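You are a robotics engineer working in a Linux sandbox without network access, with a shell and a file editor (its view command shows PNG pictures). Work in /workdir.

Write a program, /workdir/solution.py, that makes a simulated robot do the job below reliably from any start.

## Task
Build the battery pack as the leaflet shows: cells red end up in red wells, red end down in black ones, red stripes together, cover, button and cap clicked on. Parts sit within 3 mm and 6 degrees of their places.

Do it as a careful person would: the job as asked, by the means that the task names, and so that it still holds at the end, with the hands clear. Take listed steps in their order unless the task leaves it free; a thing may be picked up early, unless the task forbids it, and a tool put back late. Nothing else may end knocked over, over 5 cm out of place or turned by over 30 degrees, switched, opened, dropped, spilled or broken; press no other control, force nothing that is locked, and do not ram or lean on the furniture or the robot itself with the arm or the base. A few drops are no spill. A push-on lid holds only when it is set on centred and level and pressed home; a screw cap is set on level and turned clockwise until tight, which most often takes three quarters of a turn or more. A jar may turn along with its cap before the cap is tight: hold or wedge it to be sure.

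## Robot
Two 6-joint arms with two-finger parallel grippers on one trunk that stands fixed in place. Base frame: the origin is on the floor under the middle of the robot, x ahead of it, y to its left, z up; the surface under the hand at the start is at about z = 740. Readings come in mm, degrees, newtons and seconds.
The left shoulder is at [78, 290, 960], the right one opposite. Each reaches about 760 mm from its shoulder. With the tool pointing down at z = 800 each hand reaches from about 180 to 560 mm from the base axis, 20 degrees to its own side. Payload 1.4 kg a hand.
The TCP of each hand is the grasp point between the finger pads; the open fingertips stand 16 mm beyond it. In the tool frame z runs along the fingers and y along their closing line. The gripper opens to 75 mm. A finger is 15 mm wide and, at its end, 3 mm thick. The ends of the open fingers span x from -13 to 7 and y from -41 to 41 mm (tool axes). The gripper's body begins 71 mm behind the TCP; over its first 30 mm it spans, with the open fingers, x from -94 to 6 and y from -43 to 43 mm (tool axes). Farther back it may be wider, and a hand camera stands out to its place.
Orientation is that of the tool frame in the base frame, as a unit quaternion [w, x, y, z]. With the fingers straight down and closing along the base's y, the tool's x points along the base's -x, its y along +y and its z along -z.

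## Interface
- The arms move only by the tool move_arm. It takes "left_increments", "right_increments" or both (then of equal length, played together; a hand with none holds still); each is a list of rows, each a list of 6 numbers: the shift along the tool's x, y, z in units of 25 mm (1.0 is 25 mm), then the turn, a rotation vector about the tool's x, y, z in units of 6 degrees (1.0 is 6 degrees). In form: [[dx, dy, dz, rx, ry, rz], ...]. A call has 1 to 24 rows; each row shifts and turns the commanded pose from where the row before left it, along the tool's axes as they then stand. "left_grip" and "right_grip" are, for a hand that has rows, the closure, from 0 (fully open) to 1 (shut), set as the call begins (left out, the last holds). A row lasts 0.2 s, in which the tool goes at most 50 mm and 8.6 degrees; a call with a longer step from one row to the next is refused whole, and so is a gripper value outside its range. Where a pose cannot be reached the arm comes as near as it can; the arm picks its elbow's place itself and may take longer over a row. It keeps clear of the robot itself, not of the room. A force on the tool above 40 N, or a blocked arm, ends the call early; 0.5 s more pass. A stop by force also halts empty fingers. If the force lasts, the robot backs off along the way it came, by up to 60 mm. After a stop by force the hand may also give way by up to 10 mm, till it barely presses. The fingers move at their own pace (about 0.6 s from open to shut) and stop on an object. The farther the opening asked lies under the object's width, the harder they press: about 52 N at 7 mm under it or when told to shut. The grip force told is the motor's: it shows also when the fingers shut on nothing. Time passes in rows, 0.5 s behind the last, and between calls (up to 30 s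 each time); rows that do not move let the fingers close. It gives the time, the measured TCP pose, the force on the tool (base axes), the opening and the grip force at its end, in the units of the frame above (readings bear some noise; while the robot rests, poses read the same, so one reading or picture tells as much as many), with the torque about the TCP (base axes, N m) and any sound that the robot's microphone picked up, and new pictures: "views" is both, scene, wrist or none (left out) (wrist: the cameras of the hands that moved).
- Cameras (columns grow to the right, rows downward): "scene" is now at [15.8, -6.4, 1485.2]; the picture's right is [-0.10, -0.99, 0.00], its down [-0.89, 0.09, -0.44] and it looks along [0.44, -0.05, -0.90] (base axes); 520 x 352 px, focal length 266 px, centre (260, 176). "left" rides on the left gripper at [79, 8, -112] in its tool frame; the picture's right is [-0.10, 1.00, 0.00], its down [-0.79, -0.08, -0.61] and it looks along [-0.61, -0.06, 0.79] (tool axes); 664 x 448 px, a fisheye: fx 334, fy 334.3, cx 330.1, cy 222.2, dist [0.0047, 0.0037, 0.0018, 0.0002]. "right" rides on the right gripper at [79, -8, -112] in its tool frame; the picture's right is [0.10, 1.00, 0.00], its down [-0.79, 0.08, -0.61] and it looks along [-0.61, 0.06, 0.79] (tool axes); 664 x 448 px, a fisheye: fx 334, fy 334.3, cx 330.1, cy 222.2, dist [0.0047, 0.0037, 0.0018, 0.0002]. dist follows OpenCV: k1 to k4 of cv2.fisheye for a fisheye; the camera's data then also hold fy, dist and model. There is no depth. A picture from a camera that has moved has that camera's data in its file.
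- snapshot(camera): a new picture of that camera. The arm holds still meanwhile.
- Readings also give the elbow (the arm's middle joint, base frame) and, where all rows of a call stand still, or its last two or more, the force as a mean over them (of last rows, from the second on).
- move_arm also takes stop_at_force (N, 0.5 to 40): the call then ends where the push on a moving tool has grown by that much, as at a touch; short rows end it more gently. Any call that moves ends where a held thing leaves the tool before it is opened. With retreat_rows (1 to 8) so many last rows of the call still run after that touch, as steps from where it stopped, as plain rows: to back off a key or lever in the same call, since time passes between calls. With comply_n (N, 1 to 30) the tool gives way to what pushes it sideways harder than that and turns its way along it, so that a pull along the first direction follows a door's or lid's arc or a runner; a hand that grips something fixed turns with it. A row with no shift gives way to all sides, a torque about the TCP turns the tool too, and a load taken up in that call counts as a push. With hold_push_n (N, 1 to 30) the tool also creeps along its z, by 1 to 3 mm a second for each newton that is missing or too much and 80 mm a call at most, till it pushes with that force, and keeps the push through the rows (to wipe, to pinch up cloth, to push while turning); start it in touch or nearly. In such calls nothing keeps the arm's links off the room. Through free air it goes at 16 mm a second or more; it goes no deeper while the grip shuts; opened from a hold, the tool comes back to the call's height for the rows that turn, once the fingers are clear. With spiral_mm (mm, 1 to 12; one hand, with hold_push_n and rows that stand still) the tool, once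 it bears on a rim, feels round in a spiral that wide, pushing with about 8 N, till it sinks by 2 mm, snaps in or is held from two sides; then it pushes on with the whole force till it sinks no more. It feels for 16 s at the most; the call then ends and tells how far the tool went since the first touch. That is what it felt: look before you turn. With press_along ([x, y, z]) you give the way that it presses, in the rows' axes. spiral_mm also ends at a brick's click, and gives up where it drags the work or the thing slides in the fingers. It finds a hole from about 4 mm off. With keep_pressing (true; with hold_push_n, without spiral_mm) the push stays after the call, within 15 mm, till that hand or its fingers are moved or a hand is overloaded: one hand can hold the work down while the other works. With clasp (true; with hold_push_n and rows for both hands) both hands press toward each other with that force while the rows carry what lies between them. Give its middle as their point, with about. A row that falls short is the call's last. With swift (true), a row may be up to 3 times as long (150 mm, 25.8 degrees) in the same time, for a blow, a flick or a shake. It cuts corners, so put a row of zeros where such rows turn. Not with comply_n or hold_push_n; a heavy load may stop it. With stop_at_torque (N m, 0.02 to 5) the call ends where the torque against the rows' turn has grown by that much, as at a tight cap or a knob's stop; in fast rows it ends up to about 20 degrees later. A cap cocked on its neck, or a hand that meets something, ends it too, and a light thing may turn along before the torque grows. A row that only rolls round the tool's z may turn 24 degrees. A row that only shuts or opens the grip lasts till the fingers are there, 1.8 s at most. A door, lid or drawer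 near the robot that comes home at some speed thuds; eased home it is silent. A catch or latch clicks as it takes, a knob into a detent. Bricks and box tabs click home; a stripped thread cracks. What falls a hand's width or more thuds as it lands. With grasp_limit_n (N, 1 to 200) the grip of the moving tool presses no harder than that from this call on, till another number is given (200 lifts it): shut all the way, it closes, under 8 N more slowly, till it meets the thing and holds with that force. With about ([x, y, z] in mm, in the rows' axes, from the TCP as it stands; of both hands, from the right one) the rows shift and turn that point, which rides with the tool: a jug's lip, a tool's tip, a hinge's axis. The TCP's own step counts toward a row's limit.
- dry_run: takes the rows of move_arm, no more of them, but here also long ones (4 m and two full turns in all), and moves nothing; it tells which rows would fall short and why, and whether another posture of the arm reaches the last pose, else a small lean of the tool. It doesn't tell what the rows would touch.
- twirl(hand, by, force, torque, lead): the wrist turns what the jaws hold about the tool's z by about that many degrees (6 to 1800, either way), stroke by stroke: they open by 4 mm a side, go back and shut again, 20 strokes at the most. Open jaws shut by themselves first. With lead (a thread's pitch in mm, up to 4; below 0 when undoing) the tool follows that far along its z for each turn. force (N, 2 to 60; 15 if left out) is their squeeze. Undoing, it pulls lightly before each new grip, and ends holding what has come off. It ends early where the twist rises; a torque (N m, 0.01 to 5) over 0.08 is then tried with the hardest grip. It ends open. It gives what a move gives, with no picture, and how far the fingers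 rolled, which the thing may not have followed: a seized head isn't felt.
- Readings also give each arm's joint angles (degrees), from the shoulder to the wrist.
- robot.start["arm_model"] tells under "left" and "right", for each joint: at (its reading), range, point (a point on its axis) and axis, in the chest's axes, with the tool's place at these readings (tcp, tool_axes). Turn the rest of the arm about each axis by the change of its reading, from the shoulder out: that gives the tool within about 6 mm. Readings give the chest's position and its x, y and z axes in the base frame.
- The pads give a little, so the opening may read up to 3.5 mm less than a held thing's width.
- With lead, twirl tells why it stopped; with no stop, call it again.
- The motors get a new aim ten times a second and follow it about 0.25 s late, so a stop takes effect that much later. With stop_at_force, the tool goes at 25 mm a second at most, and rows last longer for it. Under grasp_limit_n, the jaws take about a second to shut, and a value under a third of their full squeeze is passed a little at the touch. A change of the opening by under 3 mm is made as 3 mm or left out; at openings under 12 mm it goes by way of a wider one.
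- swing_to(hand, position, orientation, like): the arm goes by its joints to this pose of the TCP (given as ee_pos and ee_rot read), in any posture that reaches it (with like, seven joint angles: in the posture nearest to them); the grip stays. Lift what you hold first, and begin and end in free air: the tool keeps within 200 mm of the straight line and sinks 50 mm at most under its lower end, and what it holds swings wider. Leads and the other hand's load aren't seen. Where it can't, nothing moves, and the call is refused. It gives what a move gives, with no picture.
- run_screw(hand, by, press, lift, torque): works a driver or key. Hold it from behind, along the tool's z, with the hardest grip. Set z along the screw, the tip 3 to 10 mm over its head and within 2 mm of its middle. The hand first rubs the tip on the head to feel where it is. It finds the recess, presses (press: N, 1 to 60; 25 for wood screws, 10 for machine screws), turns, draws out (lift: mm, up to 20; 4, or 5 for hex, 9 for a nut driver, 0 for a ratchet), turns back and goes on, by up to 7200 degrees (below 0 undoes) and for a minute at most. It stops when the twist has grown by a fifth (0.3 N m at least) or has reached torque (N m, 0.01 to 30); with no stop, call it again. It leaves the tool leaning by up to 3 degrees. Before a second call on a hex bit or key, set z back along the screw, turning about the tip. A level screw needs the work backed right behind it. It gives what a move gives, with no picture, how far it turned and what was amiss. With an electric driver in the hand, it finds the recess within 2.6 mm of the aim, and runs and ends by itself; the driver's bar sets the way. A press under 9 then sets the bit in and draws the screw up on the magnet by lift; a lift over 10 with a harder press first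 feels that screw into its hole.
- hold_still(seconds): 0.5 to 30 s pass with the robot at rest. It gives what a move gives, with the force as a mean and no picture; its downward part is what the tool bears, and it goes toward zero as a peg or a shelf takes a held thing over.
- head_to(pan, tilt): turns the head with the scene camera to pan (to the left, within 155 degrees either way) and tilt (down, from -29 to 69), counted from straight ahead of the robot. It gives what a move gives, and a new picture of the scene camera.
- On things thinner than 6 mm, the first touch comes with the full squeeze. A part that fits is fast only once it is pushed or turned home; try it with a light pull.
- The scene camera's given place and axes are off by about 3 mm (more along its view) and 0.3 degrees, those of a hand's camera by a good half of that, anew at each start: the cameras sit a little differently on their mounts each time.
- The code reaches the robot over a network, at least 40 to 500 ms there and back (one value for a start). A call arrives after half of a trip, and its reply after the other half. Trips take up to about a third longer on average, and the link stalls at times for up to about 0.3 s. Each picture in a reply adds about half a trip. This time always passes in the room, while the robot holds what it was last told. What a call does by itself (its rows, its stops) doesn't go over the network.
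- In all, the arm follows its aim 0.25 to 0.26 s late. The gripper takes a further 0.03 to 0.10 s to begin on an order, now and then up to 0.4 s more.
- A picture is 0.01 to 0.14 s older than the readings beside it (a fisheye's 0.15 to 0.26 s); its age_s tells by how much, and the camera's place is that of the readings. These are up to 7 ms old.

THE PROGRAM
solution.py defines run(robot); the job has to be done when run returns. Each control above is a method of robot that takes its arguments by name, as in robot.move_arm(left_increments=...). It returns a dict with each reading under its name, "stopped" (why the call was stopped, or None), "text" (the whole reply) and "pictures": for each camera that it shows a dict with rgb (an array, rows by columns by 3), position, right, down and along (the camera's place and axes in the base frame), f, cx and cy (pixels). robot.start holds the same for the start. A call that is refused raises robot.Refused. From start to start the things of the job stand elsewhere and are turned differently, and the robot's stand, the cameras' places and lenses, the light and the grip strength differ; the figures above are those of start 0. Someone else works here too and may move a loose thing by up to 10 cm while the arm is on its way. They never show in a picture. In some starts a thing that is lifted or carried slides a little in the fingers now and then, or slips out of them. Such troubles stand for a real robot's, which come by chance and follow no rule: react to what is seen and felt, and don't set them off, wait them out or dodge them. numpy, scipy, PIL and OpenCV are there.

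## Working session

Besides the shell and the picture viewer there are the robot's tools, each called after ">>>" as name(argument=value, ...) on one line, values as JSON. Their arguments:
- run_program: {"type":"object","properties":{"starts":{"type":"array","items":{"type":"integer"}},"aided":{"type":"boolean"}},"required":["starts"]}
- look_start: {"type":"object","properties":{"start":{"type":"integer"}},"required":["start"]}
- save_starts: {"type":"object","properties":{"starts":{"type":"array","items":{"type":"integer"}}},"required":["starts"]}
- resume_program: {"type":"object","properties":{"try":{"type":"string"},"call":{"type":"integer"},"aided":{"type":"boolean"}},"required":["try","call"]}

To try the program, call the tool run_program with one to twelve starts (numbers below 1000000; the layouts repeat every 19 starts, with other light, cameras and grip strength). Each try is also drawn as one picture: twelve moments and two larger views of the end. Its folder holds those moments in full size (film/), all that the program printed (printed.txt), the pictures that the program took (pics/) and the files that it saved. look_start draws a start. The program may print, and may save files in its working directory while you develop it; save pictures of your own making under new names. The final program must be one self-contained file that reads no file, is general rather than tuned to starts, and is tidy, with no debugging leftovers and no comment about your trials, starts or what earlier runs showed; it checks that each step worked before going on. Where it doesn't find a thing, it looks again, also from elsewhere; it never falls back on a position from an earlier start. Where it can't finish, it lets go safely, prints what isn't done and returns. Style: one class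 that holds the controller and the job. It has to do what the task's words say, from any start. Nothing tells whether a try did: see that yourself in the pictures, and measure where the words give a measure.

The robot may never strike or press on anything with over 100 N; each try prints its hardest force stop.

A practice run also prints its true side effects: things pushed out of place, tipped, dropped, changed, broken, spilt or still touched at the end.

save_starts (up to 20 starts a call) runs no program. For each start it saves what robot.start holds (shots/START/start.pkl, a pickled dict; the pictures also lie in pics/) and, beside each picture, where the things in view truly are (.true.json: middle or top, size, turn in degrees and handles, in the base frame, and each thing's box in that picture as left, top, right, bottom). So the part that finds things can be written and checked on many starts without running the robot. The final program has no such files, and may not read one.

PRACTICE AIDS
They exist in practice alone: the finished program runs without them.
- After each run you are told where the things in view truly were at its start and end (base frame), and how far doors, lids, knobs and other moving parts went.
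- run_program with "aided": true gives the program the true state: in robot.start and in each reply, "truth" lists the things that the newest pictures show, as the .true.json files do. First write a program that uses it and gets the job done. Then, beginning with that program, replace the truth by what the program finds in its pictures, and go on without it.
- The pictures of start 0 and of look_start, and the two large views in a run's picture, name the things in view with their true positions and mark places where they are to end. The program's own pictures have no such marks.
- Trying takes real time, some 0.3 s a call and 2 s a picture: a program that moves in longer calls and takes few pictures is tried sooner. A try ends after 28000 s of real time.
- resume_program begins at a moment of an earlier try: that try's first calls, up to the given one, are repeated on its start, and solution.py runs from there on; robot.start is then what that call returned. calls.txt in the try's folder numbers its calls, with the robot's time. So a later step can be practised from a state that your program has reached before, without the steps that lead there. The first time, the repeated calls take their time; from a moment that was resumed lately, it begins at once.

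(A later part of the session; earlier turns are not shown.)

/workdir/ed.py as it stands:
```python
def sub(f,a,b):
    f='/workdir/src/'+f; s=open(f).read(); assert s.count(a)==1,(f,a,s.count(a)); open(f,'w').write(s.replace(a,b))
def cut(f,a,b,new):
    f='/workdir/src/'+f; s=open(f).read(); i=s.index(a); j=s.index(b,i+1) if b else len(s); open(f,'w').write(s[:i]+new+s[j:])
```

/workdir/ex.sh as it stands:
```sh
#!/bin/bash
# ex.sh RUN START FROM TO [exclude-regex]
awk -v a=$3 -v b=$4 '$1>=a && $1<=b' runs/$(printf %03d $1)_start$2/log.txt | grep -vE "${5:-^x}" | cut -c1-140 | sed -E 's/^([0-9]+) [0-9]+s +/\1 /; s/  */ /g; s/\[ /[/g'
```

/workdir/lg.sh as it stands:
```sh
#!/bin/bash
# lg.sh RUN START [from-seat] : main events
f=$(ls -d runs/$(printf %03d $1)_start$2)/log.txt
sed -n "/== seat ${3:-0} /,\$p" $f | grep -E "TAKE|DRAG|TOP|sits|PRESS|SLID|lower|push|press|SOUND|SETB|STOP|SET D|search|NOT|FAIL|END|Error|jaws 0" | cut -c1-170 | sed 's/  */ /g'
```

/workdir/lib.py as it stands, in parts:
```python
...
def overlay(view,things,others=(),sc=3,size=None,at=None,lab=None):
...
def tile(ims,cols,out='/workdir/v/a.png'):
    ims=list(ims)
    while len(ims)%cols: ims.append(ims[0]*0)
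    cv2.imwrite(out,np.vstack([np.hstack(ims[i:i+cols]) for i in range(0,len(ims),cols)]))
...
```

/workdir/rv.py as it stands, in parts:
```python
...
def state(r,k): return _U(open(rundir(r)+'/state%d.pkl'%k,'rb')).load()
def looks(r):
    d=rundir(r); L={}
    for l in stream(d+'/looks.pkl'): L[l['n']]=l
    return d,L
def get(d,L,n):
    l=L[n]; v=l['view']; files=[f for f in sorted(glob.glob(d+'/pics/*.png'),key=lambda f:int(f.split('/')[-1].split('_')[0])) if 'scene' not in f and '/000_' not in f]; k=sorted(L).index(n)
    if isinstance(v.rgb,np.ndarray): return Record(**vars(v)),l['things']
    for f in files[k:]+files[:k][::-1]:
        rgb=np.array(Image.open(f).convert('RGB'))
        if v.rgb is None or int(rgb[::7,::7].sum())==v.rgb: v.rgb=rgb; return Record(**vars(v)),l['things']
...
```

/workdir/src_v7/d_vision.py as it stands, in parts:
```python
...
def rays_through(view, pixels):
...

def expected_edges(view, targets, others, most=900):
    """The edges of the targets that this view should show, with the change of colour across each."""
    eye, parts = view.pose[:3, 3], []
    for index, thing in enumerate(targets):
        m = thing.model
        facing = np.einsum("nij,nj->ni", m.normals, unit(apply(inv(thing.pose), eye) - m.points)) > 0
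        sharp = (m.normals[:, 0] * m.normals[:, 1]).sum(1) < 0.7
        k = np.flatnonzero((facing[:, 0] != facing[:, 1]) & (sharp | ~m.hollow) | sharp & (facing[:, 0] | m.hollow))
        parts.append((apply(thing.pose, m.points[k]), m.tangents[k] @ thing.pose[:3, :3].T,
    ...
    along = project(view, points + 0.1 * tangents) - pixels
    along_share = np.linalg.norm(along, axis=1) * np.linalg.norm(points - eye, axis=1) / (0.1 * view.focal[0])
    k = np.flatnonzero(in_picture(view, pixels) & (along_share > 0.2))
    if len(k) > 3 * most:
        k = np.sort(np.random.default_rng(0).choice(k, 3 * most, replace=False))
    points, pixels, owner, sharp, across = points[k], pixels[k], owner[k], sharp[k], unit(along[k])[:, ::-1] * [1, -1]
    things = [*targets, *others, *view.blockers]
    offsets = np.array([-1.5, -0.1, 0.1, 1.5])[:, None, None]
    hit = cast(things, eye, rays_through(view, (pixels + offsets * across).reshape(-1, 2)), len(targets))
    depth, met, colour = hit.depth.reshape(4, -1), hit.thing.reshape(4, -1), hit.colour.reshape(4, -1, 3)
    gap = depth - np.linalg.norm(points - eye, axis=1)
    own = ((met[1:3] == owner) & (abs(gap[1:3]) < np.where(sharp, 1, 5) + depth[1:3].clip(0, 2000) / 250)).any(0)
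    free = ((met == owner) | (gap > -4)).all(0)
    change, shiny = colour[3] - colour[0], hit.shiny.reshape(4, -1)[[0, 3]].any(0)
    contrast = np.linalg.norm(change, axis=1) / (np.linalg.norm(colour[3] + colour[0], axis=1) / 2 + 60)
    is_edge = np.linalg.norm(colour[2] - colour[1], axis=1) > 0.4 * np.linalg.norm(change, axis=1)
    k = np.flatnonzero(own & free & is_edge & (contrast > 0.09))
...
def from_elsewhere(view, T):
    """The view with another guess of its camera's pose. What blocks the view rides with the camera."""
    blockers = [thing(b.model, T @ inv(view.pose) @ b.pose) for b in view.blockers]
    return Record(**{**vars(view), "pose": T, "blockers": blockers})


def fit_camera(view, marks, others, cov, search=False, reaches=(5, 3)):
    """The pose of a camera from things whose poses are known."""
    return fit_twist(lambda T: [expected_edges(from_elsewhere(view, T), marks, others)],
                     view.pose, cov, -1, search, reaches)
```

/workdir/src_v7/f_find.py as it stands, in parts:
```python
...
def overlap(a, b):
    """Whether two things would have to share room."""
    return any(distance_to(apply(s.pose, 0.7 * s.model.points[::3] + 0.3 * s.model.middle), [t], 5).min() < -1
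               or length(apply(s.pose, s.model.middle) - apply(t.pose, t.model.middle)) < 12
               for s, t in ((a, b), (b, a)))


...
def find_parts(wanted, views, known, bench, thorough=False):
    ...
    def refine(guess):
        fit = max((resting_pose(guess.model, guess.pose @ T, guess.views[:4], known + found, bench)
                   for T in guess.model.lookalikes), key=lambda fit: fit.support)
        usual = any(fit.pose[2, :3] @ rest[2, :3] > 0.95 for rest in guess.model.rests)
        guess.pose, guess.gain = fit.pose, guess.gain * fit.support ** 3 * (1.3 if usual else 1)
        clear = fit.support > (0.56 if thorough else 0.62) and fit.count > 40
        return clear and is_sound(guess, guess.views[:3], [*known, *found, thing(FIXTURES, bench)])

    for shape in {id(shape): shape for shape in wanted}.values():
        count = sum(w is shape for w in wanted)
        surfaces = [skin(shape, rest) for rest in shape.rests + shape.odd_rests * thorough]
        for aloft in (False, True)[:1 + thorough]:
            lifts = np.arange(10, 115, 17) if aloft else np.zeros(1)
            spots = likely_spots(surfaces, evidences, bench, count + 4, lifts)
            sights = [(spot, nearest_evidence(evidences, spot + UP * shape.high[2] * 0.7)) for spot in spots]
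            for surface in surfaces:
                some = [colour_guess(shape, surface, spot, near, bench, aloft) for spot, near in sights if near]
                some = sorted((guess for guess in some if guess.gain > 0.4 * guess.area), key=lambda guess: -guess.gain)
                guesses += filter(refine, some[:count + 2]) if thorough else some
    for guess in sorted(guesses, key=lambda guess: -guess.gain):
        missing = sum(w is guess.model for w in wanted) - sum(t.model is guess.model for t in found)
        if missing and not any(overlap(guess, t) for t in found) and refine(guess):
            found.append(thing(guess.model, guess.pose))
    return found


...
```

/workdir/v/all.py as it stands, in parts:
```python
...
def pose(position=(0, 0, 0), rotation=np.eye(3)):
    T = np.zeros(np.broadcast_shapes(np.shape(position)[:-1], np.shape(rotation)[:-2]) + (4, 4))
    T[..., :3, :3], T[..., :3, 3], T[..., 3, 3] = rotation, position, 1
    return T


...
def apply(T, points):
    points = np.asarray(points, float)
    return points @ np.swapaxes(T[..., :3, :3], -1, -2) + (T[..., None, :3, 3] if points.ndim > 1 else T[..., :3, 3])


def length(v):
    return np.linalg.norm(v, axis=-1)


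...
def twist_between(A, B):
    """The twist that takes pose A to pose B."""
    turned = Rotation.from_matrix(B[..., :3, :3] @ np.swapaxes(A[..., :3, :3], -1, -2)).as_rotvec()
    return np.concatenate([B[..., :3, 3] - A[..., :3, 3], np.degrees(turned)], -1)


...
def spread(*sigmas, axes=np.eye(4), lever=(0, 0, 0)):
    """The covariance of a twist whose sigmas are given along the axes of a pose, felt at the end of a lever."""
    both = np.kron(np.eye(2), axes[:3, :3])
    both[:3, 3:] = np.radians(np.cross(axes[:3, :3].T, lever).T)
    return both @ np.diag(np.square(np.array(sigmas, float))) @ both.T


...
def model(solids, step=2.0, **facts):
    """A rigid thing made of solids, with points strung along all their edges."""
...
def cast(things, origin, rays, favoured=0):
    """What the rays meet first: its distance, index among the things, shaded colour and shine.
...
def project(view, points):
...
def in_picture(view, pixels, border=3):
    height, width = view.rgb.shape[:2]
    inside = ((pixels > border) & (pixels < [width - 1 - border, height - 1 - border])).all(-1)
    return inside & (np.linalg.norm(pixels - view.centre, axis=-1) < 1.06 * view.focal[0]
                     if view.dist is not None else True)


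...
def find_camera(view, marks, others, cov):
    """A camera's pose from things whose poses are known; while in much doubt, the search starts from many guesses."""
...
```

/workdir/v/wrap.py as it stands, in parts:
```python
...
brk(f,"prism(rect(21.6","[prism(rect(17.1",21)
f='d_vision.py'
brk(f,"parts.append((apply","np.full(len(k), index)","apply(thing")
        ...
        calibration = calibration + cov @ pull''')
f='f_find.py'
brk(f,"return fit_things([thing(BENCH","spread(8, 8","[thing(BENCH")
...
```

View /workdir/v/a.png

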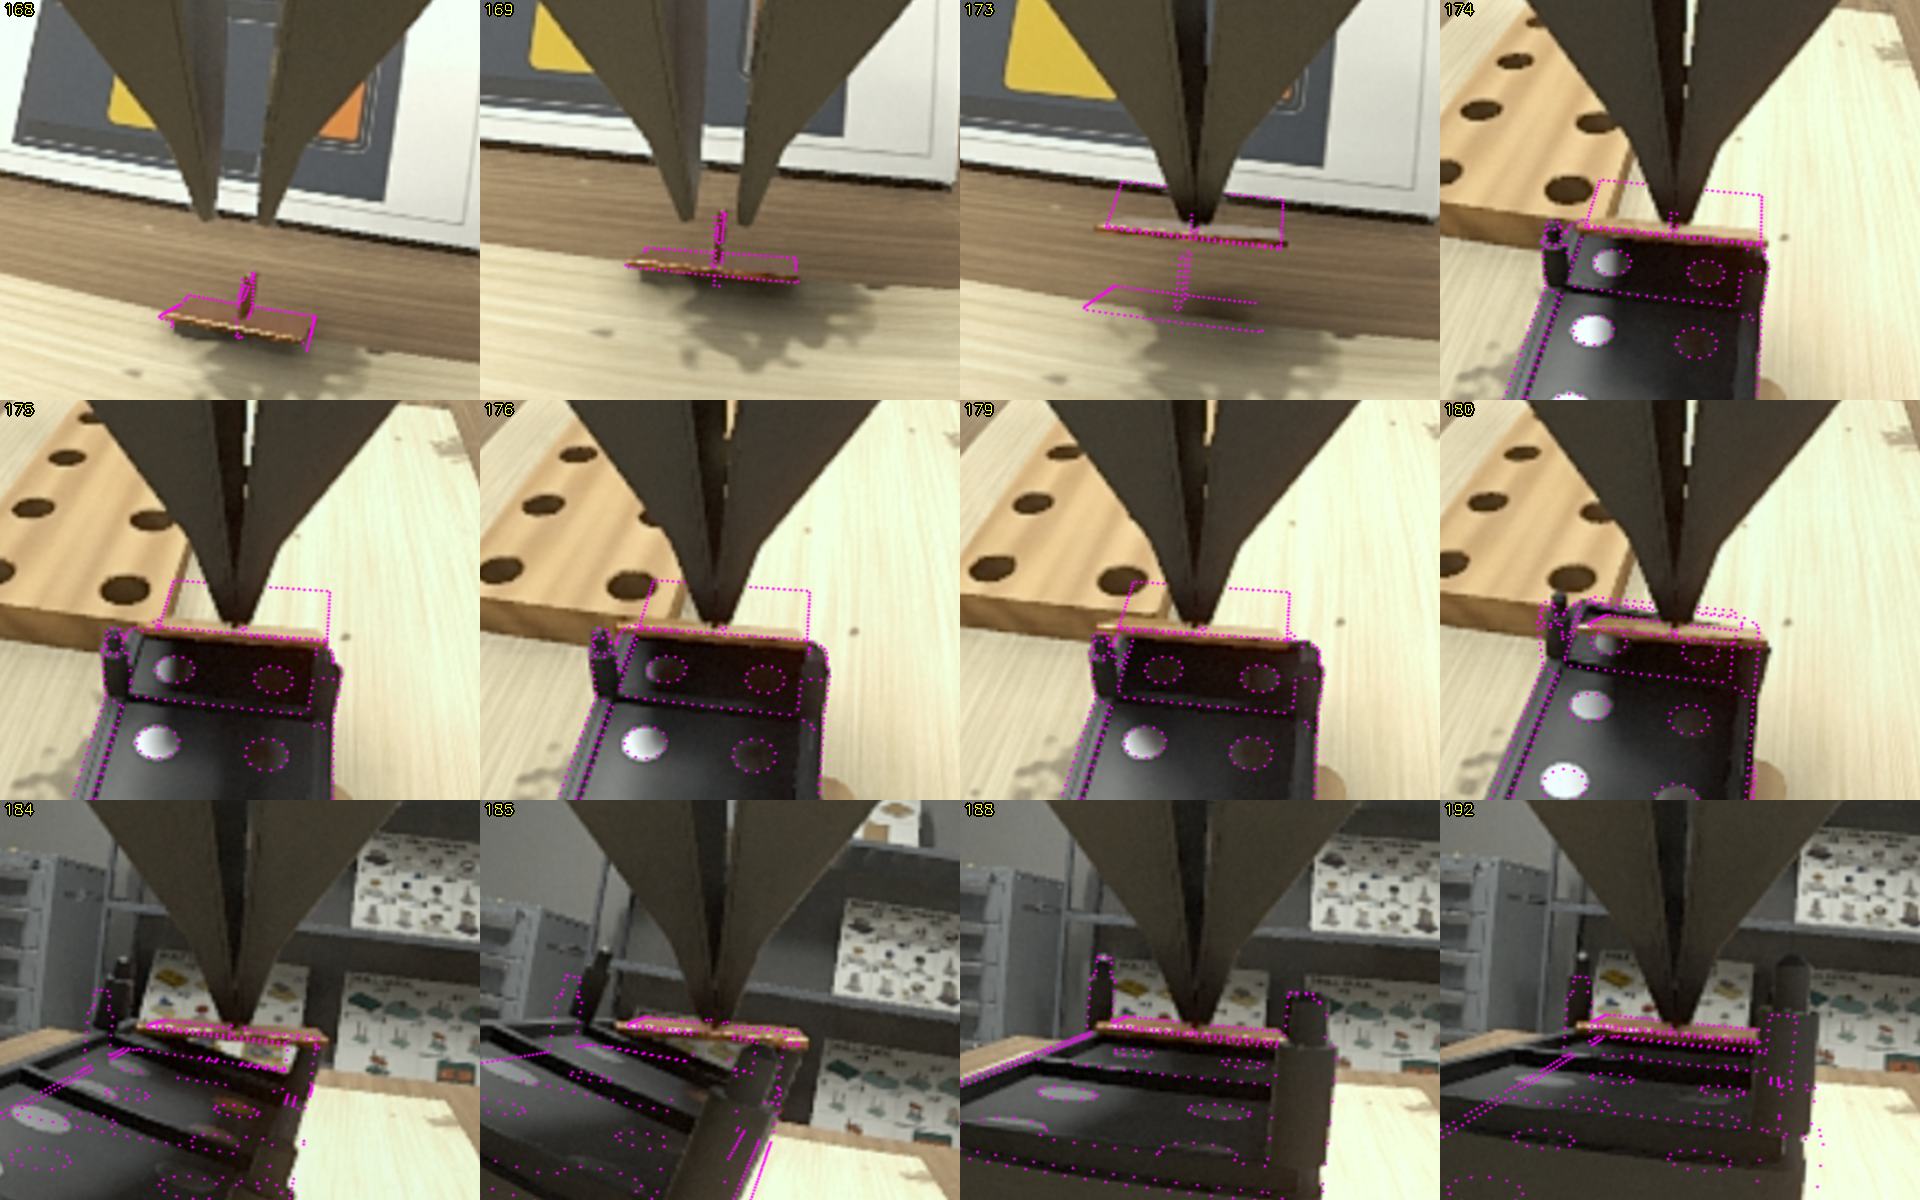

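```bash
cd /workdir && cat off.py; cat > t16.py <<'EOF'
from off import *
r=sys.argv[1]
d,L=looks(r); S=state(r,0); ns=[n for n in sorted(L) if n<=S['n']]
V=[get(d,L,n)[0] for n in ns]
ims=[]
for t in S['loose']:
    if 'bar' in t.model.name:
        print(t.model.name,apply(t.pose,t.model.middle),t.pose[:3,2].round(2).tolist())
        near=sorted([v for v in V if in_picture(v,project(v,t.pose[:3,3]))],key=lambda v:length(v.pose[:3,3]-t.pose[:3,3]))[:5]
        ims+=[overlay(v,[t],[],sc=4,size=(300,260),lab=t.model.name) for v in near]
tile(ims,5)
EOF
python t16.py 31_124; head -30 runs/031_start124/log.txt | cut -c1-120
```

```text
# off.py RUN_START:seat:n1,n2.. ... : replays a search and the plan after it; draws the find
from rv import *
def builder(r,k,ns):
    d,L=looks(r); S=state(r,k); S.pop('n'); b=PackBuilder.__new__(PackBuilder); vars(b).update(S)
    V=[get(d,L,n) for n in ns]; things=V[-1][1]; b.loose=things[len(b.furniture)+len(b.pack):]
    for t,u in zip(b.pack,things[len(b.furniture):]): t.pose=u.pose
    return b,[v for v,_ in V]
if __name__=='__main__':
    ims=[]
    for a in sys.argv[1:]:
        r,k,ns=a.split(':'); k=int(k); b,V=builder(r,k,[int(n) for n in ns.split(',')]); old=list(b.loose); t0=time.time(); b.search(V); st=SEATS[k]
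        for t in b.loose:
            if t not in old:
                print(a,t.model.name,apply(t.pose,t.model.middle),'z axis',t.pose[:3,2]*100,'x',t.pose[:3,0]*100,'sup %.2f'%fit_things([t],V,b.things(t),UNMODELLED).support,'%.0fs'%(time.time()-t0))
                ims+=[overlay(v,[t],b.things(t),sc=2.5,size=(300,300),lab=a) for v in V[-2:]]
        p,m=b.plan(st,Record(pose=shift(z=st.drop)@b.place_of(st),rise=st.rise-st.drop)); print('  plan',m and (m.hand,p.model.grasps.index(m.grasp),m.seats,round(m.cost,1)))
    if ims: tile(ims,4)
wide bus bar [509.6 -28.7 755.1] [0.48, 0.0, 0.88]
wide bus bar [ 300.3 -237.7  759.5] [-0.0, -0.0, 1.0]
narrow bus bar [506.5 -28.8 756.4] [0.0, -0.0, 1.0]
5 9s   look l 0.75/962 jump [1.9 7.6 6.6] 
6 20s   look l 0.76/689 jump [ 0.6  2.  -1. ] 
7 23s   look l 0.78/996 jump [ 2.8 -0.6  0. ] 
8 26s   look l 0.76/638 jump [ 0.7  0.7 -0.3] 
9 29s   look l 0.77/286 jump [-1.9  0.4  0.8] 
10 32s   look l 0.76/643 jump [ 0.4 -0.5 -0.7] 
11 34s   look l 0.63/638 jump [ 0.9 -0.2 -0.3] 
13 42s   look r 0.75/918 jump [ 4.8 -3.8  5.8] 
14 45s   look r 0.83/404 jump [ 0.9  0.6 -0.6] 
15 48s   look r 0.83/634 jump [-1.1  1.3 -0.2] 
16 51s   look r 0.90/696 jump [0.5 0.7 0.3] 
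17 54s   look r 0.76/480 jump [ 0.1 -0.9  0.2] 
18 57s   look r 0.74/719 jump [ 0.7 -0.5 -0.2] 
19 59s   look r 0.81/944 jump [-2.  -0.4 -0. ] 
19 59s search: missing [] cpu 45
19 59s == seat 0 cradle
19 59s TAKE cradle left grasp 6 w 48 skew 0 seats True cost 2.7 [-243.8   64.4    0.1]
21 97s   look l 0.85/580 jump [-1.7  0.3  0.4] 
21 97s   refit CRADLE 0.80/673/0.78 [-0.2  0.1  0.1 -0.  -0.4 -0. ] 
22 100s   glide miss [-0.  -0.5 -0.6] F [0 1 0]
22 100s   look l 0.89/478 jump [ 0.  -0.2 -0.2] 
22 100s   refit CRADLE 0.78/640/0.73 [-0.   0.2  0.  -0.1 -0.1  0. ] 
23 102s   glide miss [ 0.5  0.8 -1.1] F [1 0 1]
24 104s   jaws 0.0 -> 47.2, 50 N
25 106s   glide miss [-0.   0.2 -2.3] F [-1  0 -1]
25 106s   look l 0.89/484 jump [ 0.2 -0.7 -0.8] held 0.67 [ 0.5 -0.  -1.3  0.  -0.2  0. ]
25 106s INSERT 0
26 110s   look l 0.78/238 jump [ 0.2 -0.8  1.1] held 0.80 [ 0.7  0.  -1.2 -0.   0.1  0. ]
26 110s   refit TRAY 0.67/64/nan [-0.1 -0.2  0.1  0.1  0.  -0. ] 
27 112s   glide miss [-0.1  0.2 -1. ] F [ 0 -1  0]
```

View /workdir/v/a.png

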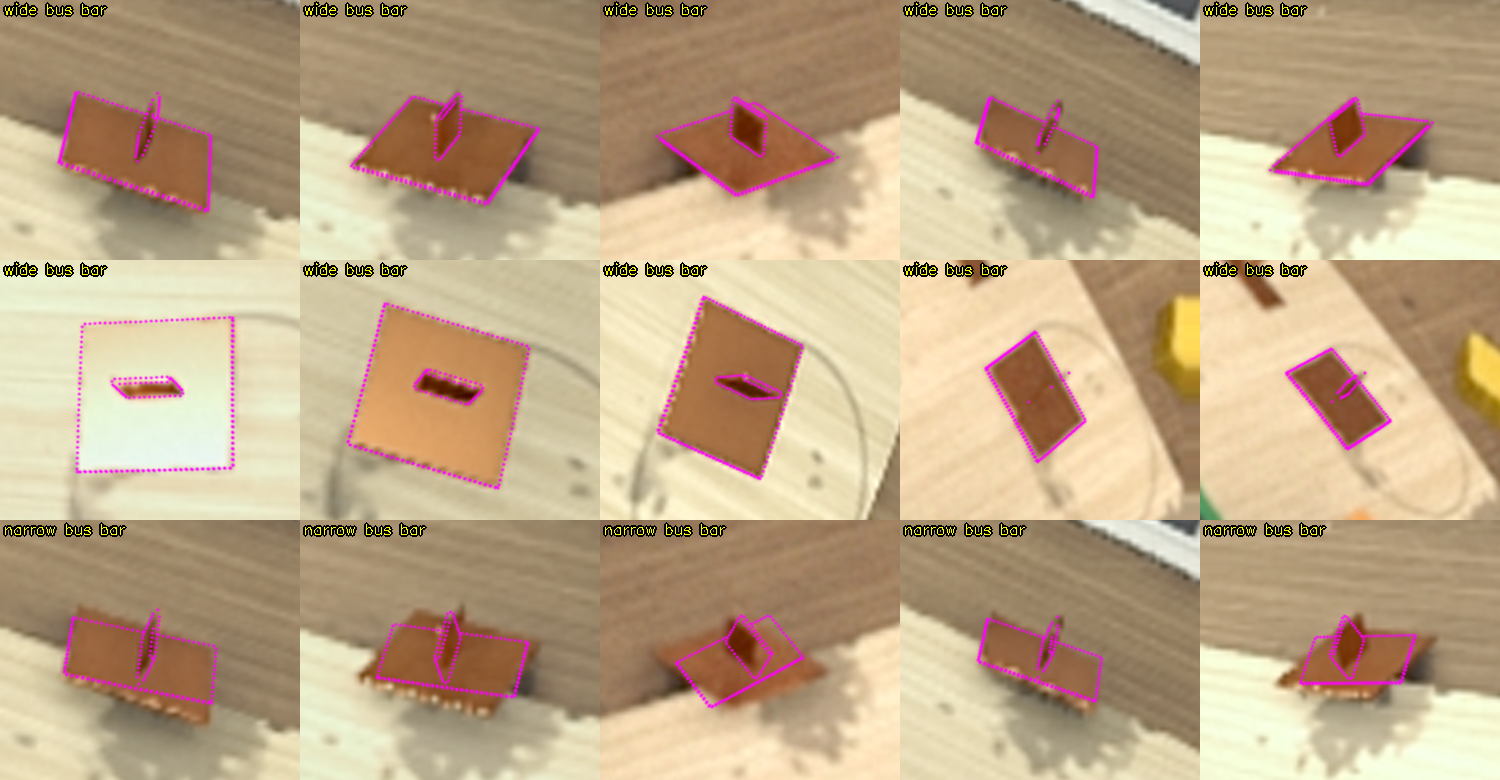

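```bash
cd /workdir && python t8.py 31_124; ./lg.sh 31 119 17 | head -120
```

```text
31_124 19 ['2', '11', '6'] 44s []
320 1070s TOP [-0. 0. 1.]
320 1070s TAKE button right grasp 35 w 16.1 skew 0 seats True cost 6.0 [433.4 77.6 -11.1]
322 1077s refit BUTTON 0.62/132/0.21 [0.1 0.1 0. 0.1 0.1 0.6] NOT SHOWN
322 1077s SETBACK the button is not where it was
324 1084s search: missing [] cpu 6
326 1099s TOP [-0. 0. 1.]
326 1099s TAKE button right grasp 74 w 16.1 skew 0 seats True cost 12.1 [433.5 77.8 -11.2]
330 1109s jaws 0.0 -> 14.6, 57 N
331 1111s look r 0.95/56 jump [-0.2 -0.1 -0.1] held 0.27 [-1.2 0. -1. 0. -0. -0. ] SLID
334 1122s lower False height 5.0 off [-1. 0.2]
335 1128s push 4 N moved [-1.8 -0.8 -3. 0.3 1.1 -0. ] F [2 2 3]
336 1130s lower True height 1.4 off [-0.4 0.1]
337 1133s push 15 N moved [-0.2 0.4 0.3 0.1 0.2 0. ] F [1 0 3]
338 1136s push 24 N moved [-0.2 0.2 -0.2 0. -0.1 -0.1] F [-2 -1 3]
339 1139s push 30 N moved [ 0.3 -0.8 -0.4 -0.1 0. -0.1] F [-4 -2 1]
342 1144s sits True [-1. 0.4 0.1 1. -0.9 -0.7] pack [nan nan nan nan nan nan nan nan nan nan nan nan nan nan nan nan nan 96.]
342 1144s PRESS ON
346 1159s push 15 N moved [ 0.4 1.2 -0. -0.2 0.3 -0.2] F [ 0 -1 2]
347 1162s push 24 N moved [-1.1 -1.9 0.3 0.1 0.4 -0.2] F [ 2 -1 2]
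348 1166s push 30 N moved [ 0.2 1.4 0.1 -0.2 -0.2 0.1] F [ 5 -3 2]
349 1168s SETBACK the button did not click
353 1186s TOP [ 0. 0. -1.]
353 1186s TAKE button right grasp 46 w 16.1 skew 0 seats False cost 24.4 [ 40.7 0.1 112.6]
358 1201s jaws 0.0 -> 21.7, 57 N
360 1205s SETBACK the jaws missed the button
377 1266s search: missing ['button'] cpu 4
377 1266s SETBACK no button can be taken
380 1282s search: missing [] cpu 4
382 1295s refit BUTTON 0.24/102/0.42 [-2.6 4. 0.6 0.4 -0.6 2. ] NOT SHOWN
384 1304s TOP [ 0. 1. -0.1]
384 1304s TAKE button right grasp 110 w 23.9 skew 0 seats False cost 29.3 [60.4 2.6 95.5]
386 1315s refit BUTTON 0.21/135/0.20 [ 0.3 3.7 0.6 -0.3 -0.6 7. ] NOT SHOWN
386 1315s SETBACK the button is not where it was
388 1323s search: missing [] cpu 4
391 1341s TOP [-0. -0. 1.]
391 1341s TAKE button left grasp 16 w 16.1 skew 0 seats True cost 5.7 [40.3 0.6 97.3]
395 1351s jaws 0.0 -> 14.8, 57 N
399 1361s lower True height -0.5 off [-0.5 -0.8]
400 1364s push 15 N moved [-0. 0.5 0.2 -0.2 0.1 -0.2] F [ 3 -3 3]
401 1368s push 24 N moved [-0.2 0. -0.1 0.1 -0. -0.1] F [ 2 -3 3]
402 1371s push 30 N moved [ 0.3 -0.4 -0. 0.1 0.3 0.3] F [ 3 -2 2]
405 1375s sits True [ 0.4 0.2 -1. 0.3 0.3 -0.5] pack [nan nan nan nan nan nan nan nan nan nan nan nan nan nan nan nan nan 96.]
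405 1375s PRESS ON
409 1390s push 15 N moved [-0.4 -0.2 -0.5 0. -0.5 -0. ] F [1 0 3]
410 1393s push 24 N moved [-1. -0.7 0.1 -0. -0.6 -0.2] F [-4 -2 0]
411 1397s push 30 N moved [-0.3 0.4 -0.4 0.2 -0.5 -0.2] F [-2 -2 3]
412 1398s SETBACK the button did not click
415 1411s TOP [ 0. 0. -1.]
415 1411s TAKE button left grasp 65 w 16.1 skew 0 seats False cost 24.1 [ 41.6 0.2 112.3]
421 1425s jaws 0.0 -> 18.8, 57 N
423 1428s SETBACK the jaws missed the button
438 1477s search: missing [] cpu 11
441 1500s TOP [-0. -0. 1.]
441 1500s TAKE button left grasp 16 w 16.1 skew 0 seats True cost 5.5 [40.7 0.6 97.3]
443 1507s refit BUTTON 0.71/103/0.43 [ 0.3 0.2 -0.2 0.1 0.1 0.2] NOT SHOWN
443 1507s SETBACK the button is not where it was
445 1514s search: missing [] cpu 4
448 1530s TOP [-0. 0. 1.]
448 1530s TAKE button right grasp 25 w 16.1 skew 0 seats True cost 6.0 [41.7 1. 96.8]
452 1540s jaws 0.0 -> 14.8, 57 N
456 1550s lower True height -0.2 off [ 0.1 -0.1]
457 1553s push 15 N moved [-0.2 0.2 0.5 -0. -0.1 0.1] F [2 2 3]
458 1556s push 24 N moved [ 0.4 -0.7 -0.2 0.2 -0. -0.2] F [0 1 2]
459 1560s push 30 N moved [-0.9 1.5 0.1 0. -0.2 0.3] F [3 3 4]
462 1564s sits True [ 0. 0.1 -0.7 0.4 -0. -0.3] pack [nan nan nan nan nan nan nan nan nan nan nan nan nan nan nan nan nan 95.]
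462 1564s PRESS ON
465 1574s push 15 N moved [ 0.9 -1.7 -0.7 -0.1 0.2 0. ] F [-5 -3 2]
466 1577s push 24 N moved [-0.8 1.6 -0.1 -0.2 0.4 0.1] F [-5 -3 0]
467 1581s push 30 N moved [ 1.1 -2. 0.9 0.4 -0.2 -0.1] F [3 2 2]
468 1582s SETBACK the button did not click
472 1600s TOP [ 0. -0. -1.]
472 1600s TAKE button right grasp 94 w 23.9 skew 0 seats False cost 26.6 [ 42.2 0.7 112.5]
476 1611s jaws 0.0 -> 22.4, 57 N
477 1613s SET DOWN [ 295.2 -133.5 8.1] [1. 0. 0.]
486 1641s TOP [ 0.2 -1. -0. ]
486 1641s TAKE button right grasp 0 w 23.9 skew 0 seats True cost 8.0 [ 299.8 -133.2 8. ]
492 1656s jaws 0.0 -> 22.6, 58 N
497 1672s lower False height 4.4 off [-1.3 -0. ]
498 1678s push 4 N moved [-0.6 -1.5 -3.9 -0.9 0.2 0.2] F [0 0 3]
499 1680s lower True height 0.7 off [-1.2 -0. ]
500 1683s SOUND snap
500 1683s push 15 N moved [-0.3 -0.7 -1.2 -0. -0. -0.1] F [-5 -1 0]
503 1688s TAKE cap right grasp 2 w 34 skew 0 seats True cost 3.2 [307.4 -31.3 0. ]
507 1698s jaws 0.0 -> 32.9, 58 N
512 1714s lower True height 0.9 off [-0.3 -0.1]
513 1718s SOUND snap
513 1718s push 15 N moved [-1.7 0.5 -2.2 0. 0. -0. ] F [-3 -4 0]
517 1727s END with 19 parts, cpu 367
```

```bash
cd /workdir && ./ex.sh 31 125 172 212 "glide"
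```

```text
173 look r 0.73/322 jump [-2.4 -3.4 -0.1] 
173 refit CARRIER 0.78/487/0.99 [-0.2 -0.5 0.5 -0.1 -0.1 0.2] 
174 look r 0.74/189 jump [-0. -0. 0.1] 
174 refit CARRIER 0.75/488/0.98 [-0. -0. 0.1 -0.1 -0.1 -0.1] 
176 jaws 0.0 -> 47.0, 51 N
177 look r 0.72/258 jump [-0.8 1.7 -0.6] held 0.63 [-0.3 -0. -0.1 0. 0.1 -0. ]
177 INSERT 11
178 look r 0.59/276 jump [0.4 -1.1 -0.2] held 0.64 [-0.4 0. -0.5 -0. -0. -0.1]
178 refit CRADLE 0.73/97/0.67 [0.1 -1.4 -0.2 0. 0. -0. ] 
179 look r 0.67/252 jump [-0.7 -2.3 0.4] held 0.66 [-0.5 0. -0.6 -0. -0. -0.1]
179 refit CRADLE 0.77/82/0.74 [-0.2 0.3 0.1 -0. -0. 0.3] 
180 look r 0.36/482 jump [1.5 4.1 -0. ] held 0.66 [-0.5 0. -0.6 -0. -0.1 -0.1]
181 look r 0.47/340 jump [-0. -0. 0.] held 0.66 [-0.6 0. -0.7 -0.1 -0.1 -0.1]
181 lower True height 0.0 off [-1.8 1.6]
183 jaws 55.6 -> 56.0, 0 N
184 look r 0.49/504 jump [-0. 0. 0.] 
184 refit CRADLE 0.61/81/0.65 [1.6 -1. -0.1 0. 0. -0. ] 
184 refit CARRIER 0.80/495/0.96 [1.7 1.5 0.2 -0.2 -0.2 -0.1] 
185 look r 0.52/710 jump [0. -0. -0.] 
185 refit CRADLE 0.55/168/0.77 [0.2 0.2 -0.1 -0. 0. 0.1] 
185 refit CARRIER 0.73/1090/0.96 [0. 2.3 -2.1 0.8 -0. 0.3] 
185 sits False [-0.2 4.6 -2. 0.6 -0.2 0.2] pack [9. 65. 70. nan nan nan nan 57. nan nan nan nan]
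185 SETBACK the contact carrier does not sit in its place
185 TAKE contact carrier right grasp 9 w 47.6 skew 0 seats True cost 1.9 [-0.9 0.1 59.6]
186 look r 0.38/613 jump [0. -0. 0.] 
186 refit CARRIER 0.78/504/0.98 [0.1 -1.7 1.5 -0.1 -0.2 -0.3] 
187 look r 0.36/504 jump [-0. 0. -0.] 
187 refit CARRIER 0.77/531/0.97 [-1.1 1.6 0.1 -0.3 0.1 0.3] 
189 jaws 0.0 -> 47.0, 51 N
190 look r 0.67/254 jump [0.6 -2.7 -0.6] held 0.71 [0.2 -0. -0.9 -0.1 0.2 0.1]
190 INSERT 11
191 look r 0.65/247 jump [0.1 -0.4 0.3] held 0.71 [0.1 -0. -1. -0.1 0.2 0.1]
191 refit CRADLE 0.77/73/0.78 [-0.3 0.5 -0. -0. -0. 0. ] 
192 look r 0.71/200 jump [0.4 -1.4 -0.2] held 0.71 [0.1 -0.1 -1. -0.1 0.2 0.1]
192 refit CRADLE 0.66/80/0.71 [-0.1 -1.9 -0.5 0.1 0. -0.2] 
193 look r 0.32/475 jump [-1. 3.9 0.4] held 0.73 [0.1 -0. -1. -0.1 0.2 0.1]
193 lower True height -0.3 off [-4.8 -0.2]
195 jaws 55.6 -> 56.0, 0 N
196 look r 0.45/527 jump [-0. 0. 0.] 
196 refit CRADLE 0.74/62/0.57 [0.9 -0.6 -0.2 0. 0. -0.5] 
196 refit CARRIER 0.80/508/0.96 [1. 3. 0.6 0.1 -0.1 -0.3] 
197 look r 0.50/722 jump [0. 0. 0.] 
197 refit CRADLE 0.53/187/0.74 [-0.4 2. -0. -0. 0. 0.5] 
197 refit CARRIER 0.67/1099/0.96 [0.1 3.2 -3.2 0.8 0.1 0.5] 
197 sits False [0.7 4.8 -2.7 0.9 -0. 0.2] pack [nan 73. 28. 3. 2. nan nan 26. 6. 4. nan nan]
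197 SETBACK the contact carrier does not sit in its place
197 TAKE contact carrier right grasp 11 w 47.6 skew 0 seats True cost 3.3 [-1.3 0.9 58.9]
198 look r 0.42/666 jump [0. 0. -0.] 
198 refit CARRIER 0.81/470/0.98 [-0.3 -2.3 1.5 -0.7 0. -0.5] 
199 look r 0.47/570 jump [0. -0. 0.] 
199 refit CARRIER 0.76/531/0.97 [-1.4 1.9 0.5 -0.3 -0.1 0.4] 
201 jaws 0.0 -> 46.8, 51 N
202 look r 0.65/359 jump [1. -3.4 -0.4] held 0.70 [0.2 -0.1 -0.6 0.1 0.2 -0. ]
202 INSERT 11
203 look r 0.66/363 jump [-0.6 1.6 0.2] held 0.71 [0.2 -0.1 -0.7 0.1 0.2 -0. ]
203 refit CRADLE 0.90/48/nan [-0.6 1. -0.2 0. -0. 0.1] 
204 look r 0.72/297 jump [-0.1 0. 0.2] held 0.72 [0.2 -0.1 -0.8 0.2 0.2 -0. ]
204 refit CRADLE 0.68/82/0.66 [-0.5 1.1 -0.2 0. 0. 0.2] 
205 look r 0.71/259 jump [-0.4 0.1 0.4] held 0.70 [0.2 -0.1 -0.8 0.2 0.3 -0. ]
205 lower True height -0.3 off [-0.2 0.5]
207 jaws 55.6 -> 55.8, 0 N
208 look r 0.63/406 jump [-0.4 0.7 -0.7] 
208 refit CRADLE 0.68/84/0.61 [0. -0.1 -0.1 0. -0. -0.1] 
208 refit CARRIER 0.83/457/0.97 [0.2 -0.2 -0.4 0.3 0.2 -0.1] 
208 sits True [0.1 -0.1 -0.4 0.3 0.2 -0. ] pack [nan 60. 100. nan nan nan nan 95. nan nan nan nan]
208 == seat 12 narrow bus bar
208 TAKE narrow bus bar right grasp 4 w 1.2 skew 0 seats True cost 6.7 [194.2 -45. -0.1]
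209 look r 0.80/433 jump [0.6 -1. -0.1] 
209 refit NARROW_BAR 0.84/154/1.00 [-0.2 -0.8 0.4 0.6 -1.3 0.6] 
210 look r 0.79/313 jump [0.2 -0.5 -0.2] 
210 refit NARROW_BAR 0.81/153/1.00 [-0.2 -0.1 0.1 0.1 -0.3 -0.4] 
```

```bash
cd /workdir && SC=1 C=3 python rv.py 31_125 179 180 181 184 185 197
```

```text
(no output)
```

View /workdir/v/a.png

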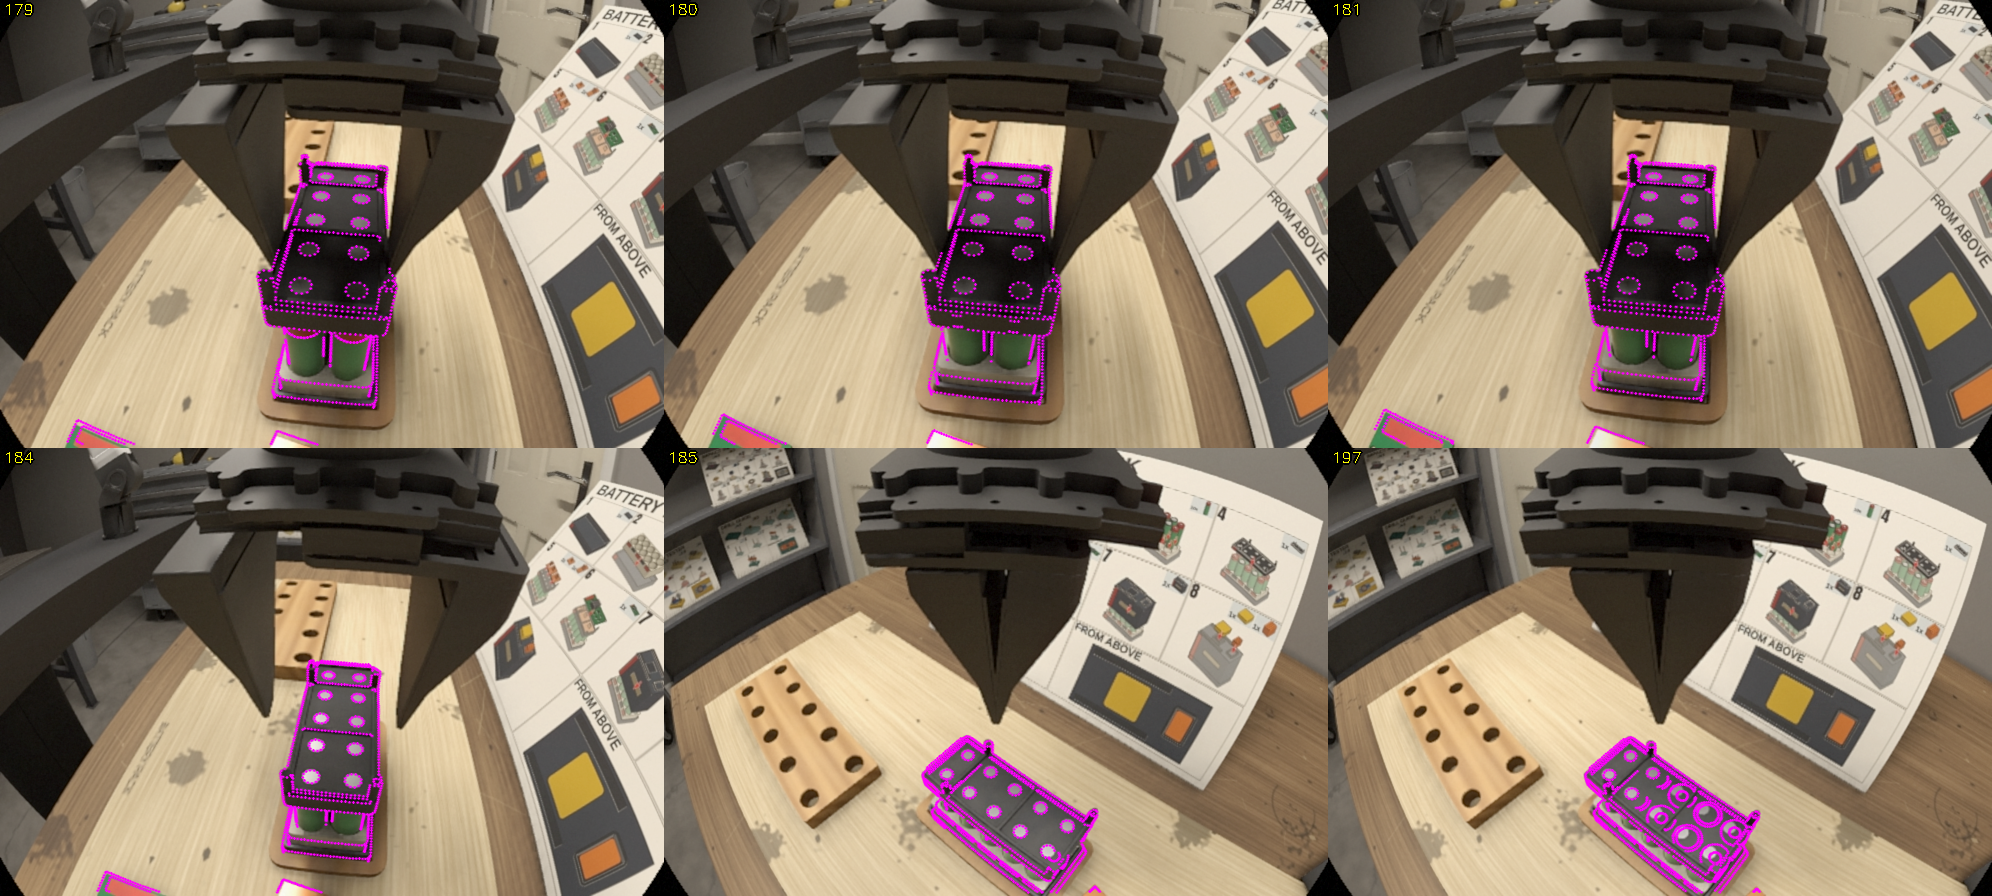

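```bash
cd /workdir && python - <<'EOF'
from ed import *
sub('d_vision.py','def expected_edges(view, targets, others, most=900):','def expected_edges(view, targets, others, favoured=True, most=900):')
sub('d_vision.py','''    hit = cast(things, eye, rays_through(view, (pixels + offsets * across).reshape(-1, 2)), len(targets))''','''    hit = cast(things, eye, rays_through(view, (pixels + offsets * across).reshape(-1, 2)), len(targets) * favoured)''')
sub('d_vision.py','''[expected_edges(from_elsewhere(view, T), marks, others)],''','''[expected_edges(from_elsewhere(view, T), marks, others, favoured=False)],''')
EOF
cat > t17.py <<'EOF'
from rv import *
import rv,lib
G=fit_camera.__globals__; ee=G['expected_edges']
for r in sys.argv[1:]:
    d,L=looks(r); starts=[state(r,k)['n'] for k in range(19) if rv._os.path.exists(d+'/state%d.pkl'%k)]; res={}
    for n in sorted(L):
        k=int(np.searchsorted(starts,n,side='left'))-1
        if k not in (0,5,10,11,12,14,15,16,17,18): continue
        v,things=get(d,L,n); bench=things[0]; inpack=things[6:6+k+1]; marks=[bench,*inpack]; others=[t for t in things if t not in marks]
        out=[]
        for fav in (True,False):
            G['expected_edges']=lambda *a,favoured=True,**kw: ee(*a,favoured=fav,**kw)
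            out.append(find_camera(v,marks,others,spread(1,1,1,.3,.3,.3)))
        res.setdefault(k,[]).append((out[0].support,out[1].support,length(twist_between(out[0].pose,out[1].pose)[:3])))
    print(r)
    for k,x in res.items():
        x=np.array(x); print('  seat',k,len(x),'min %.2f -> %.2f mean %.2f -> %.2f, rejected %d -> %d, max diff %.1f'%(*x[:,:2].min(0),*x[:,:2].mean(0),*(x[:,:2]<.55).sum(0),x[:,2].max()))
EOF
cat par.sh; (python t17.py 31_125 > v/o1.txt &  python t17.py 31_119 > v/o2.txt; wait); cat v/o1.txt v/o2.txt
```

```text
#!/bin/bash
# par.sh script args... : splits the args over two processes
export OMP_NUM_THREADS=1 OPENBLAS_NUM_THREADS=1; s=$1; shift; a=("$@"); h=$(( (${#a[@]}+1)/2 ))
python $s ${a[@]:0:$h} > v/o1.txt 2>&1 & python $s ${a[@]:$h} > v/o2.txt 2>&1; wait; cat v/o1.txt v/o2.txt
31_125
  seat 0 8 min 0.67 -> 0.67 mean 0.85 -> 0.85, rejected 0 -> 0, max diff 0.1
  seat 5 8 min 0.71 -> 0.71 mean 0.78 -> 0.78, rejected 0 -> 0, max diff 0.1
  seat 10 13 min 0.62 -> 0.62 mean 0.83 -> 0.83, rejected 0 -> 0, max diff 0.0
  seat 11 24 min 0.31 -> 0.56 mean 0.57 -> 0.70, rejected 12 -> 0, max diff 1.2
  seat 12 8 min 0.43 -> 0.78 mean 0.71 -> 0.83, rejected 2 -> 0, max diff 2.0
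  seat 14 9 min 0.65 -> 0.66 mean 0.72 -> 0.75, rejected 0 -> 0, max diff 0.4
  seat 15 7 min 0.66 -> 0.67 mean 0.77 -> 0.78, rejected 0 -> 0, max diff 0.2
  seat 16 17 min 0.80 -> 0.80 mean 0.90 -> 0.90, rejected 0 -> 0, max diff 0.0
  seat 17 9 min 0.80 -> 0.80 mean 0.88 -> 0.88, rejected 0 -> 0, max diff 0.3
  seat 18 8 min 0.85 -> 0.85 mean 0.89 -> 0.89, rejected 0 -> 0, max diff 0.0
31_119
  seat 0 7 min 0.79 -> 0.79 mean 0.83 -> 0.83, rejected 0 -> 0, max diff 0.0
  seat 5 7 min 0.68 -> 0.68 mean 0.77 -> 0.77, rejected 0 -> 0, max diff 0.0
  seat 10 7 min 0.75 -> 0.75 mean 0.77 -> 0.77, rejected 0 -> 0, max diff 0.0
  seat 11 8 min 0.42 -> 0.68 mean 0.63 -> 0.78, rejected 3 -> 0, max diff 2.4
  seat 12 8 min 0.69 -> 0.72 mean 0.77 -> 0.81, rejected 0 -> 0, max diff 1.1
  seat 14 10 min 0.66 -> 0.72 mean 0.77 -> 0.79, rejected 0 -> 0, max diff 0.2
  seat 15 7 min 0.63 -> 0.63 mean 0.74 -> 0.77, rejected 0 -> 0, max diff 0.5
  seat 16 71 min 0.66 -> 0.66 mean 0.80 -> 0.80, rejected 0 -> 0, max diff 0.0
  seat 17 103 min 0.67 -> 0.67 mean 0.83 -> 0.83, rejected 0 -> 0, max diff 0.5
  seat 18 8 min 0.79 -> 0.79 mean 0.84 -> 0.84, rejected 0 -> 0, max diff 0.0
```

```bash
cd /workdir && python - <<'EOF'
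from ed import *
sub('f_find.py','''        if missing and not any(overlap(guess, t) for t in found) and refine(guess):
''','''        if missing and apart(guess) and refine(guess) and apart(guess):
''')
sub('f_find.py','''    for shape in {id(shape): shape for shape in wanted}.values():
''','''    def apart(guess):
        return not any(overlap(guess, t) for t in found)

    for shape in {id(shape): shape for shape in wanted}.values():
''')
EOF
python t8.py 31_124; for d in runs/026_* runs/029_* runs/031_*; do echo -n "${d#runs/}: "; sed -n '/== seat 17/,/== seat 18/p' $d/log.txt | grep -E "ribs|TOP|SETB|SOUND" | sed -E 's/^([0-9]+) [0-9]+s +//; s/SETBACK the button//; s/  */ /g; s/ribs //' | tr '\n' ';' | cut -c1-420; echo; done
```

```text
31_124 19 ['2', '11', '6'] 47s ['narrow bus bar turned 82', 'narrow bus bar [339.1 -24.4   6.3] z [-0.  0.  1.]']
026_start58: 0.1;TOP [-0. 0. 1.];SOUND snap;

026_start59: 3.9;0.2;TOP [-0. 0. 1.];SOUND snap;

026_start60: 5.3;TOP [ 0. -0. 1.];SOUND snap;

026_start62: 0.5;0.2;0.4;TOP [-0. 0. 1.]; did not click;0.1;0.6;0.1;1.8;TOP [ 0. -0. -1.];7.1;TOP [-0. 1. -0.];SOUND snap;

026_start63: 9.3;0.2;TOP [0. 0. 1.];SOUND snap;

026_start65: 0.0;2.2;TOP [ 0.5 -0.9 -0. ];3.5;0.2;TOP [ 0.2 -1. 0. ]; is not where it was;2.8;0.3;5.0;0.2;TOP [0. 0. 1.];SOUND snap;

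026_start66: 5.5;0.6;TOP [-0. 0. 1.];SOUND snap;

026_start68: 5.2;0.4;TOP [-0. -0. 1.];SOUND snap;

026_start70: 3.8;0.5;TOP [0. 0. 1.];SOUND snap;

026_start71: 
026_start72: 2.0;0.2;9.3;0.5;TOP [-0. 0. 1.];SOUND snap;

026_start75: 11.9;0.5;TOP [-0. 0. 1.];SOUND snap;

029_start102: 3.1;0.3;7.5;0.5;TOP [-0. 0. 1.];SOUND snap;

029_start104: 7.3;0.9;TOP [-0. 0. 1.];SOUND snap;

029_start105: 0.6;0.4;TOP [-0. 0. 1.];SOUND snap;

029_start107: 8.4;0.7;TOP [-0. 0. 1.];SOUND snap;SOUND pop;

029_start109: 8.4;0.4;TOP [ 0. -0. 1.];6.2;0.6;TOP [-0. 0. 1.];SOUND snap;

029_start111: 5.5;0.3;TOP [-0. 0. 1.];SOUND snap;

029_start112: 11.0;0.3;TOP [-0. 0. 1.];SOUND snap;

029_start113: 8.0;0.3;TOP [-0. 0. 1.];SOUND snap;

029_start95: 5.1;1.4;TOP [0. 0. 1.];SOUND snap;

029_start96: 
029_start97: 3.5;0.1;TOP [-0. 0. 1.];SOUND snap;

029_start99: 4.0;TOP [ 0. -0. 1.];SOUND snap;

031_start114: 5.3;0.4;TOP [0. 0. 1.];SOUND snap;

031_start115: 0.5;TOP [-0. 0. 1.];SOUND snap;

031_start117: 10.3;TOP [-0. 0. 1.];SOUND snap;

031_start119: 0.2;0.2;0.2;TOP [-0. 0. 1.]; is not where it was;0.0;0.2;0.4;TOP [-0. 0. 1.]; did not click;0.1;0.9;0.8;1.2;TOP [ 0. 0. -1.];SETBACK the jaws missed the button;SETBACK no button can be taken;0.3;TOP [ 0. 1. -0.1]; is not where it was;0.2;0.7;0.5;1.1;TOP [-0. -0. 1.]; did not click;0.2;1.9;0.4;1.4;TOP [ 0. 0. -1.];SETBACK the jaws missed the button;0.2;1.4;0.5;0.8;TOP [-0. -0. 1.]; is not where it was;0.1;1.1;0.3;1.4;

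031_start120: 6.2;0.5;TOP [ 0. -0. 1.];SOUND snap;

031_start122: TOP [-0. 0. 1.]; is not where it was;3.5;0.1;TOP [-0. 0. 1.];SOUND snap;

031_start124: 
031_start125: 4.7;0.2;TOP [-0. -0. 1.];SOUND snap;

031_start127: 3.1;0.2;9.1;0.5;TOP [-0. 0. 1.];SOUND snap;

031_start128: 6.7;0.3;TOP [-0. -0. 1.];5.6;1.0;TOP [-0. 0. 1.]; did not click;3.8;1.0;TOP [ 0. -1. 0.];0.1;0.3;0.1;5.6;TOP [ 0.5 -0.9 0. ]; is not where it was;0.3;0.4;0.1;3.5;TOP [ 0.5 -0.9 0. ]; is not where it was;0.4;0.4;0.1;3.6;TOP [ 0.5 -0.9 0. ];9.6;0.2;TOP [-1. -0. -0.];SOUND snap;

031_start129: 7.2;0.2;TOP [-0. 0. 1.];SOUND snap;

031_start131: 8.5;0.5;TOP [-0. 0. 1.];SOUND snap;
```

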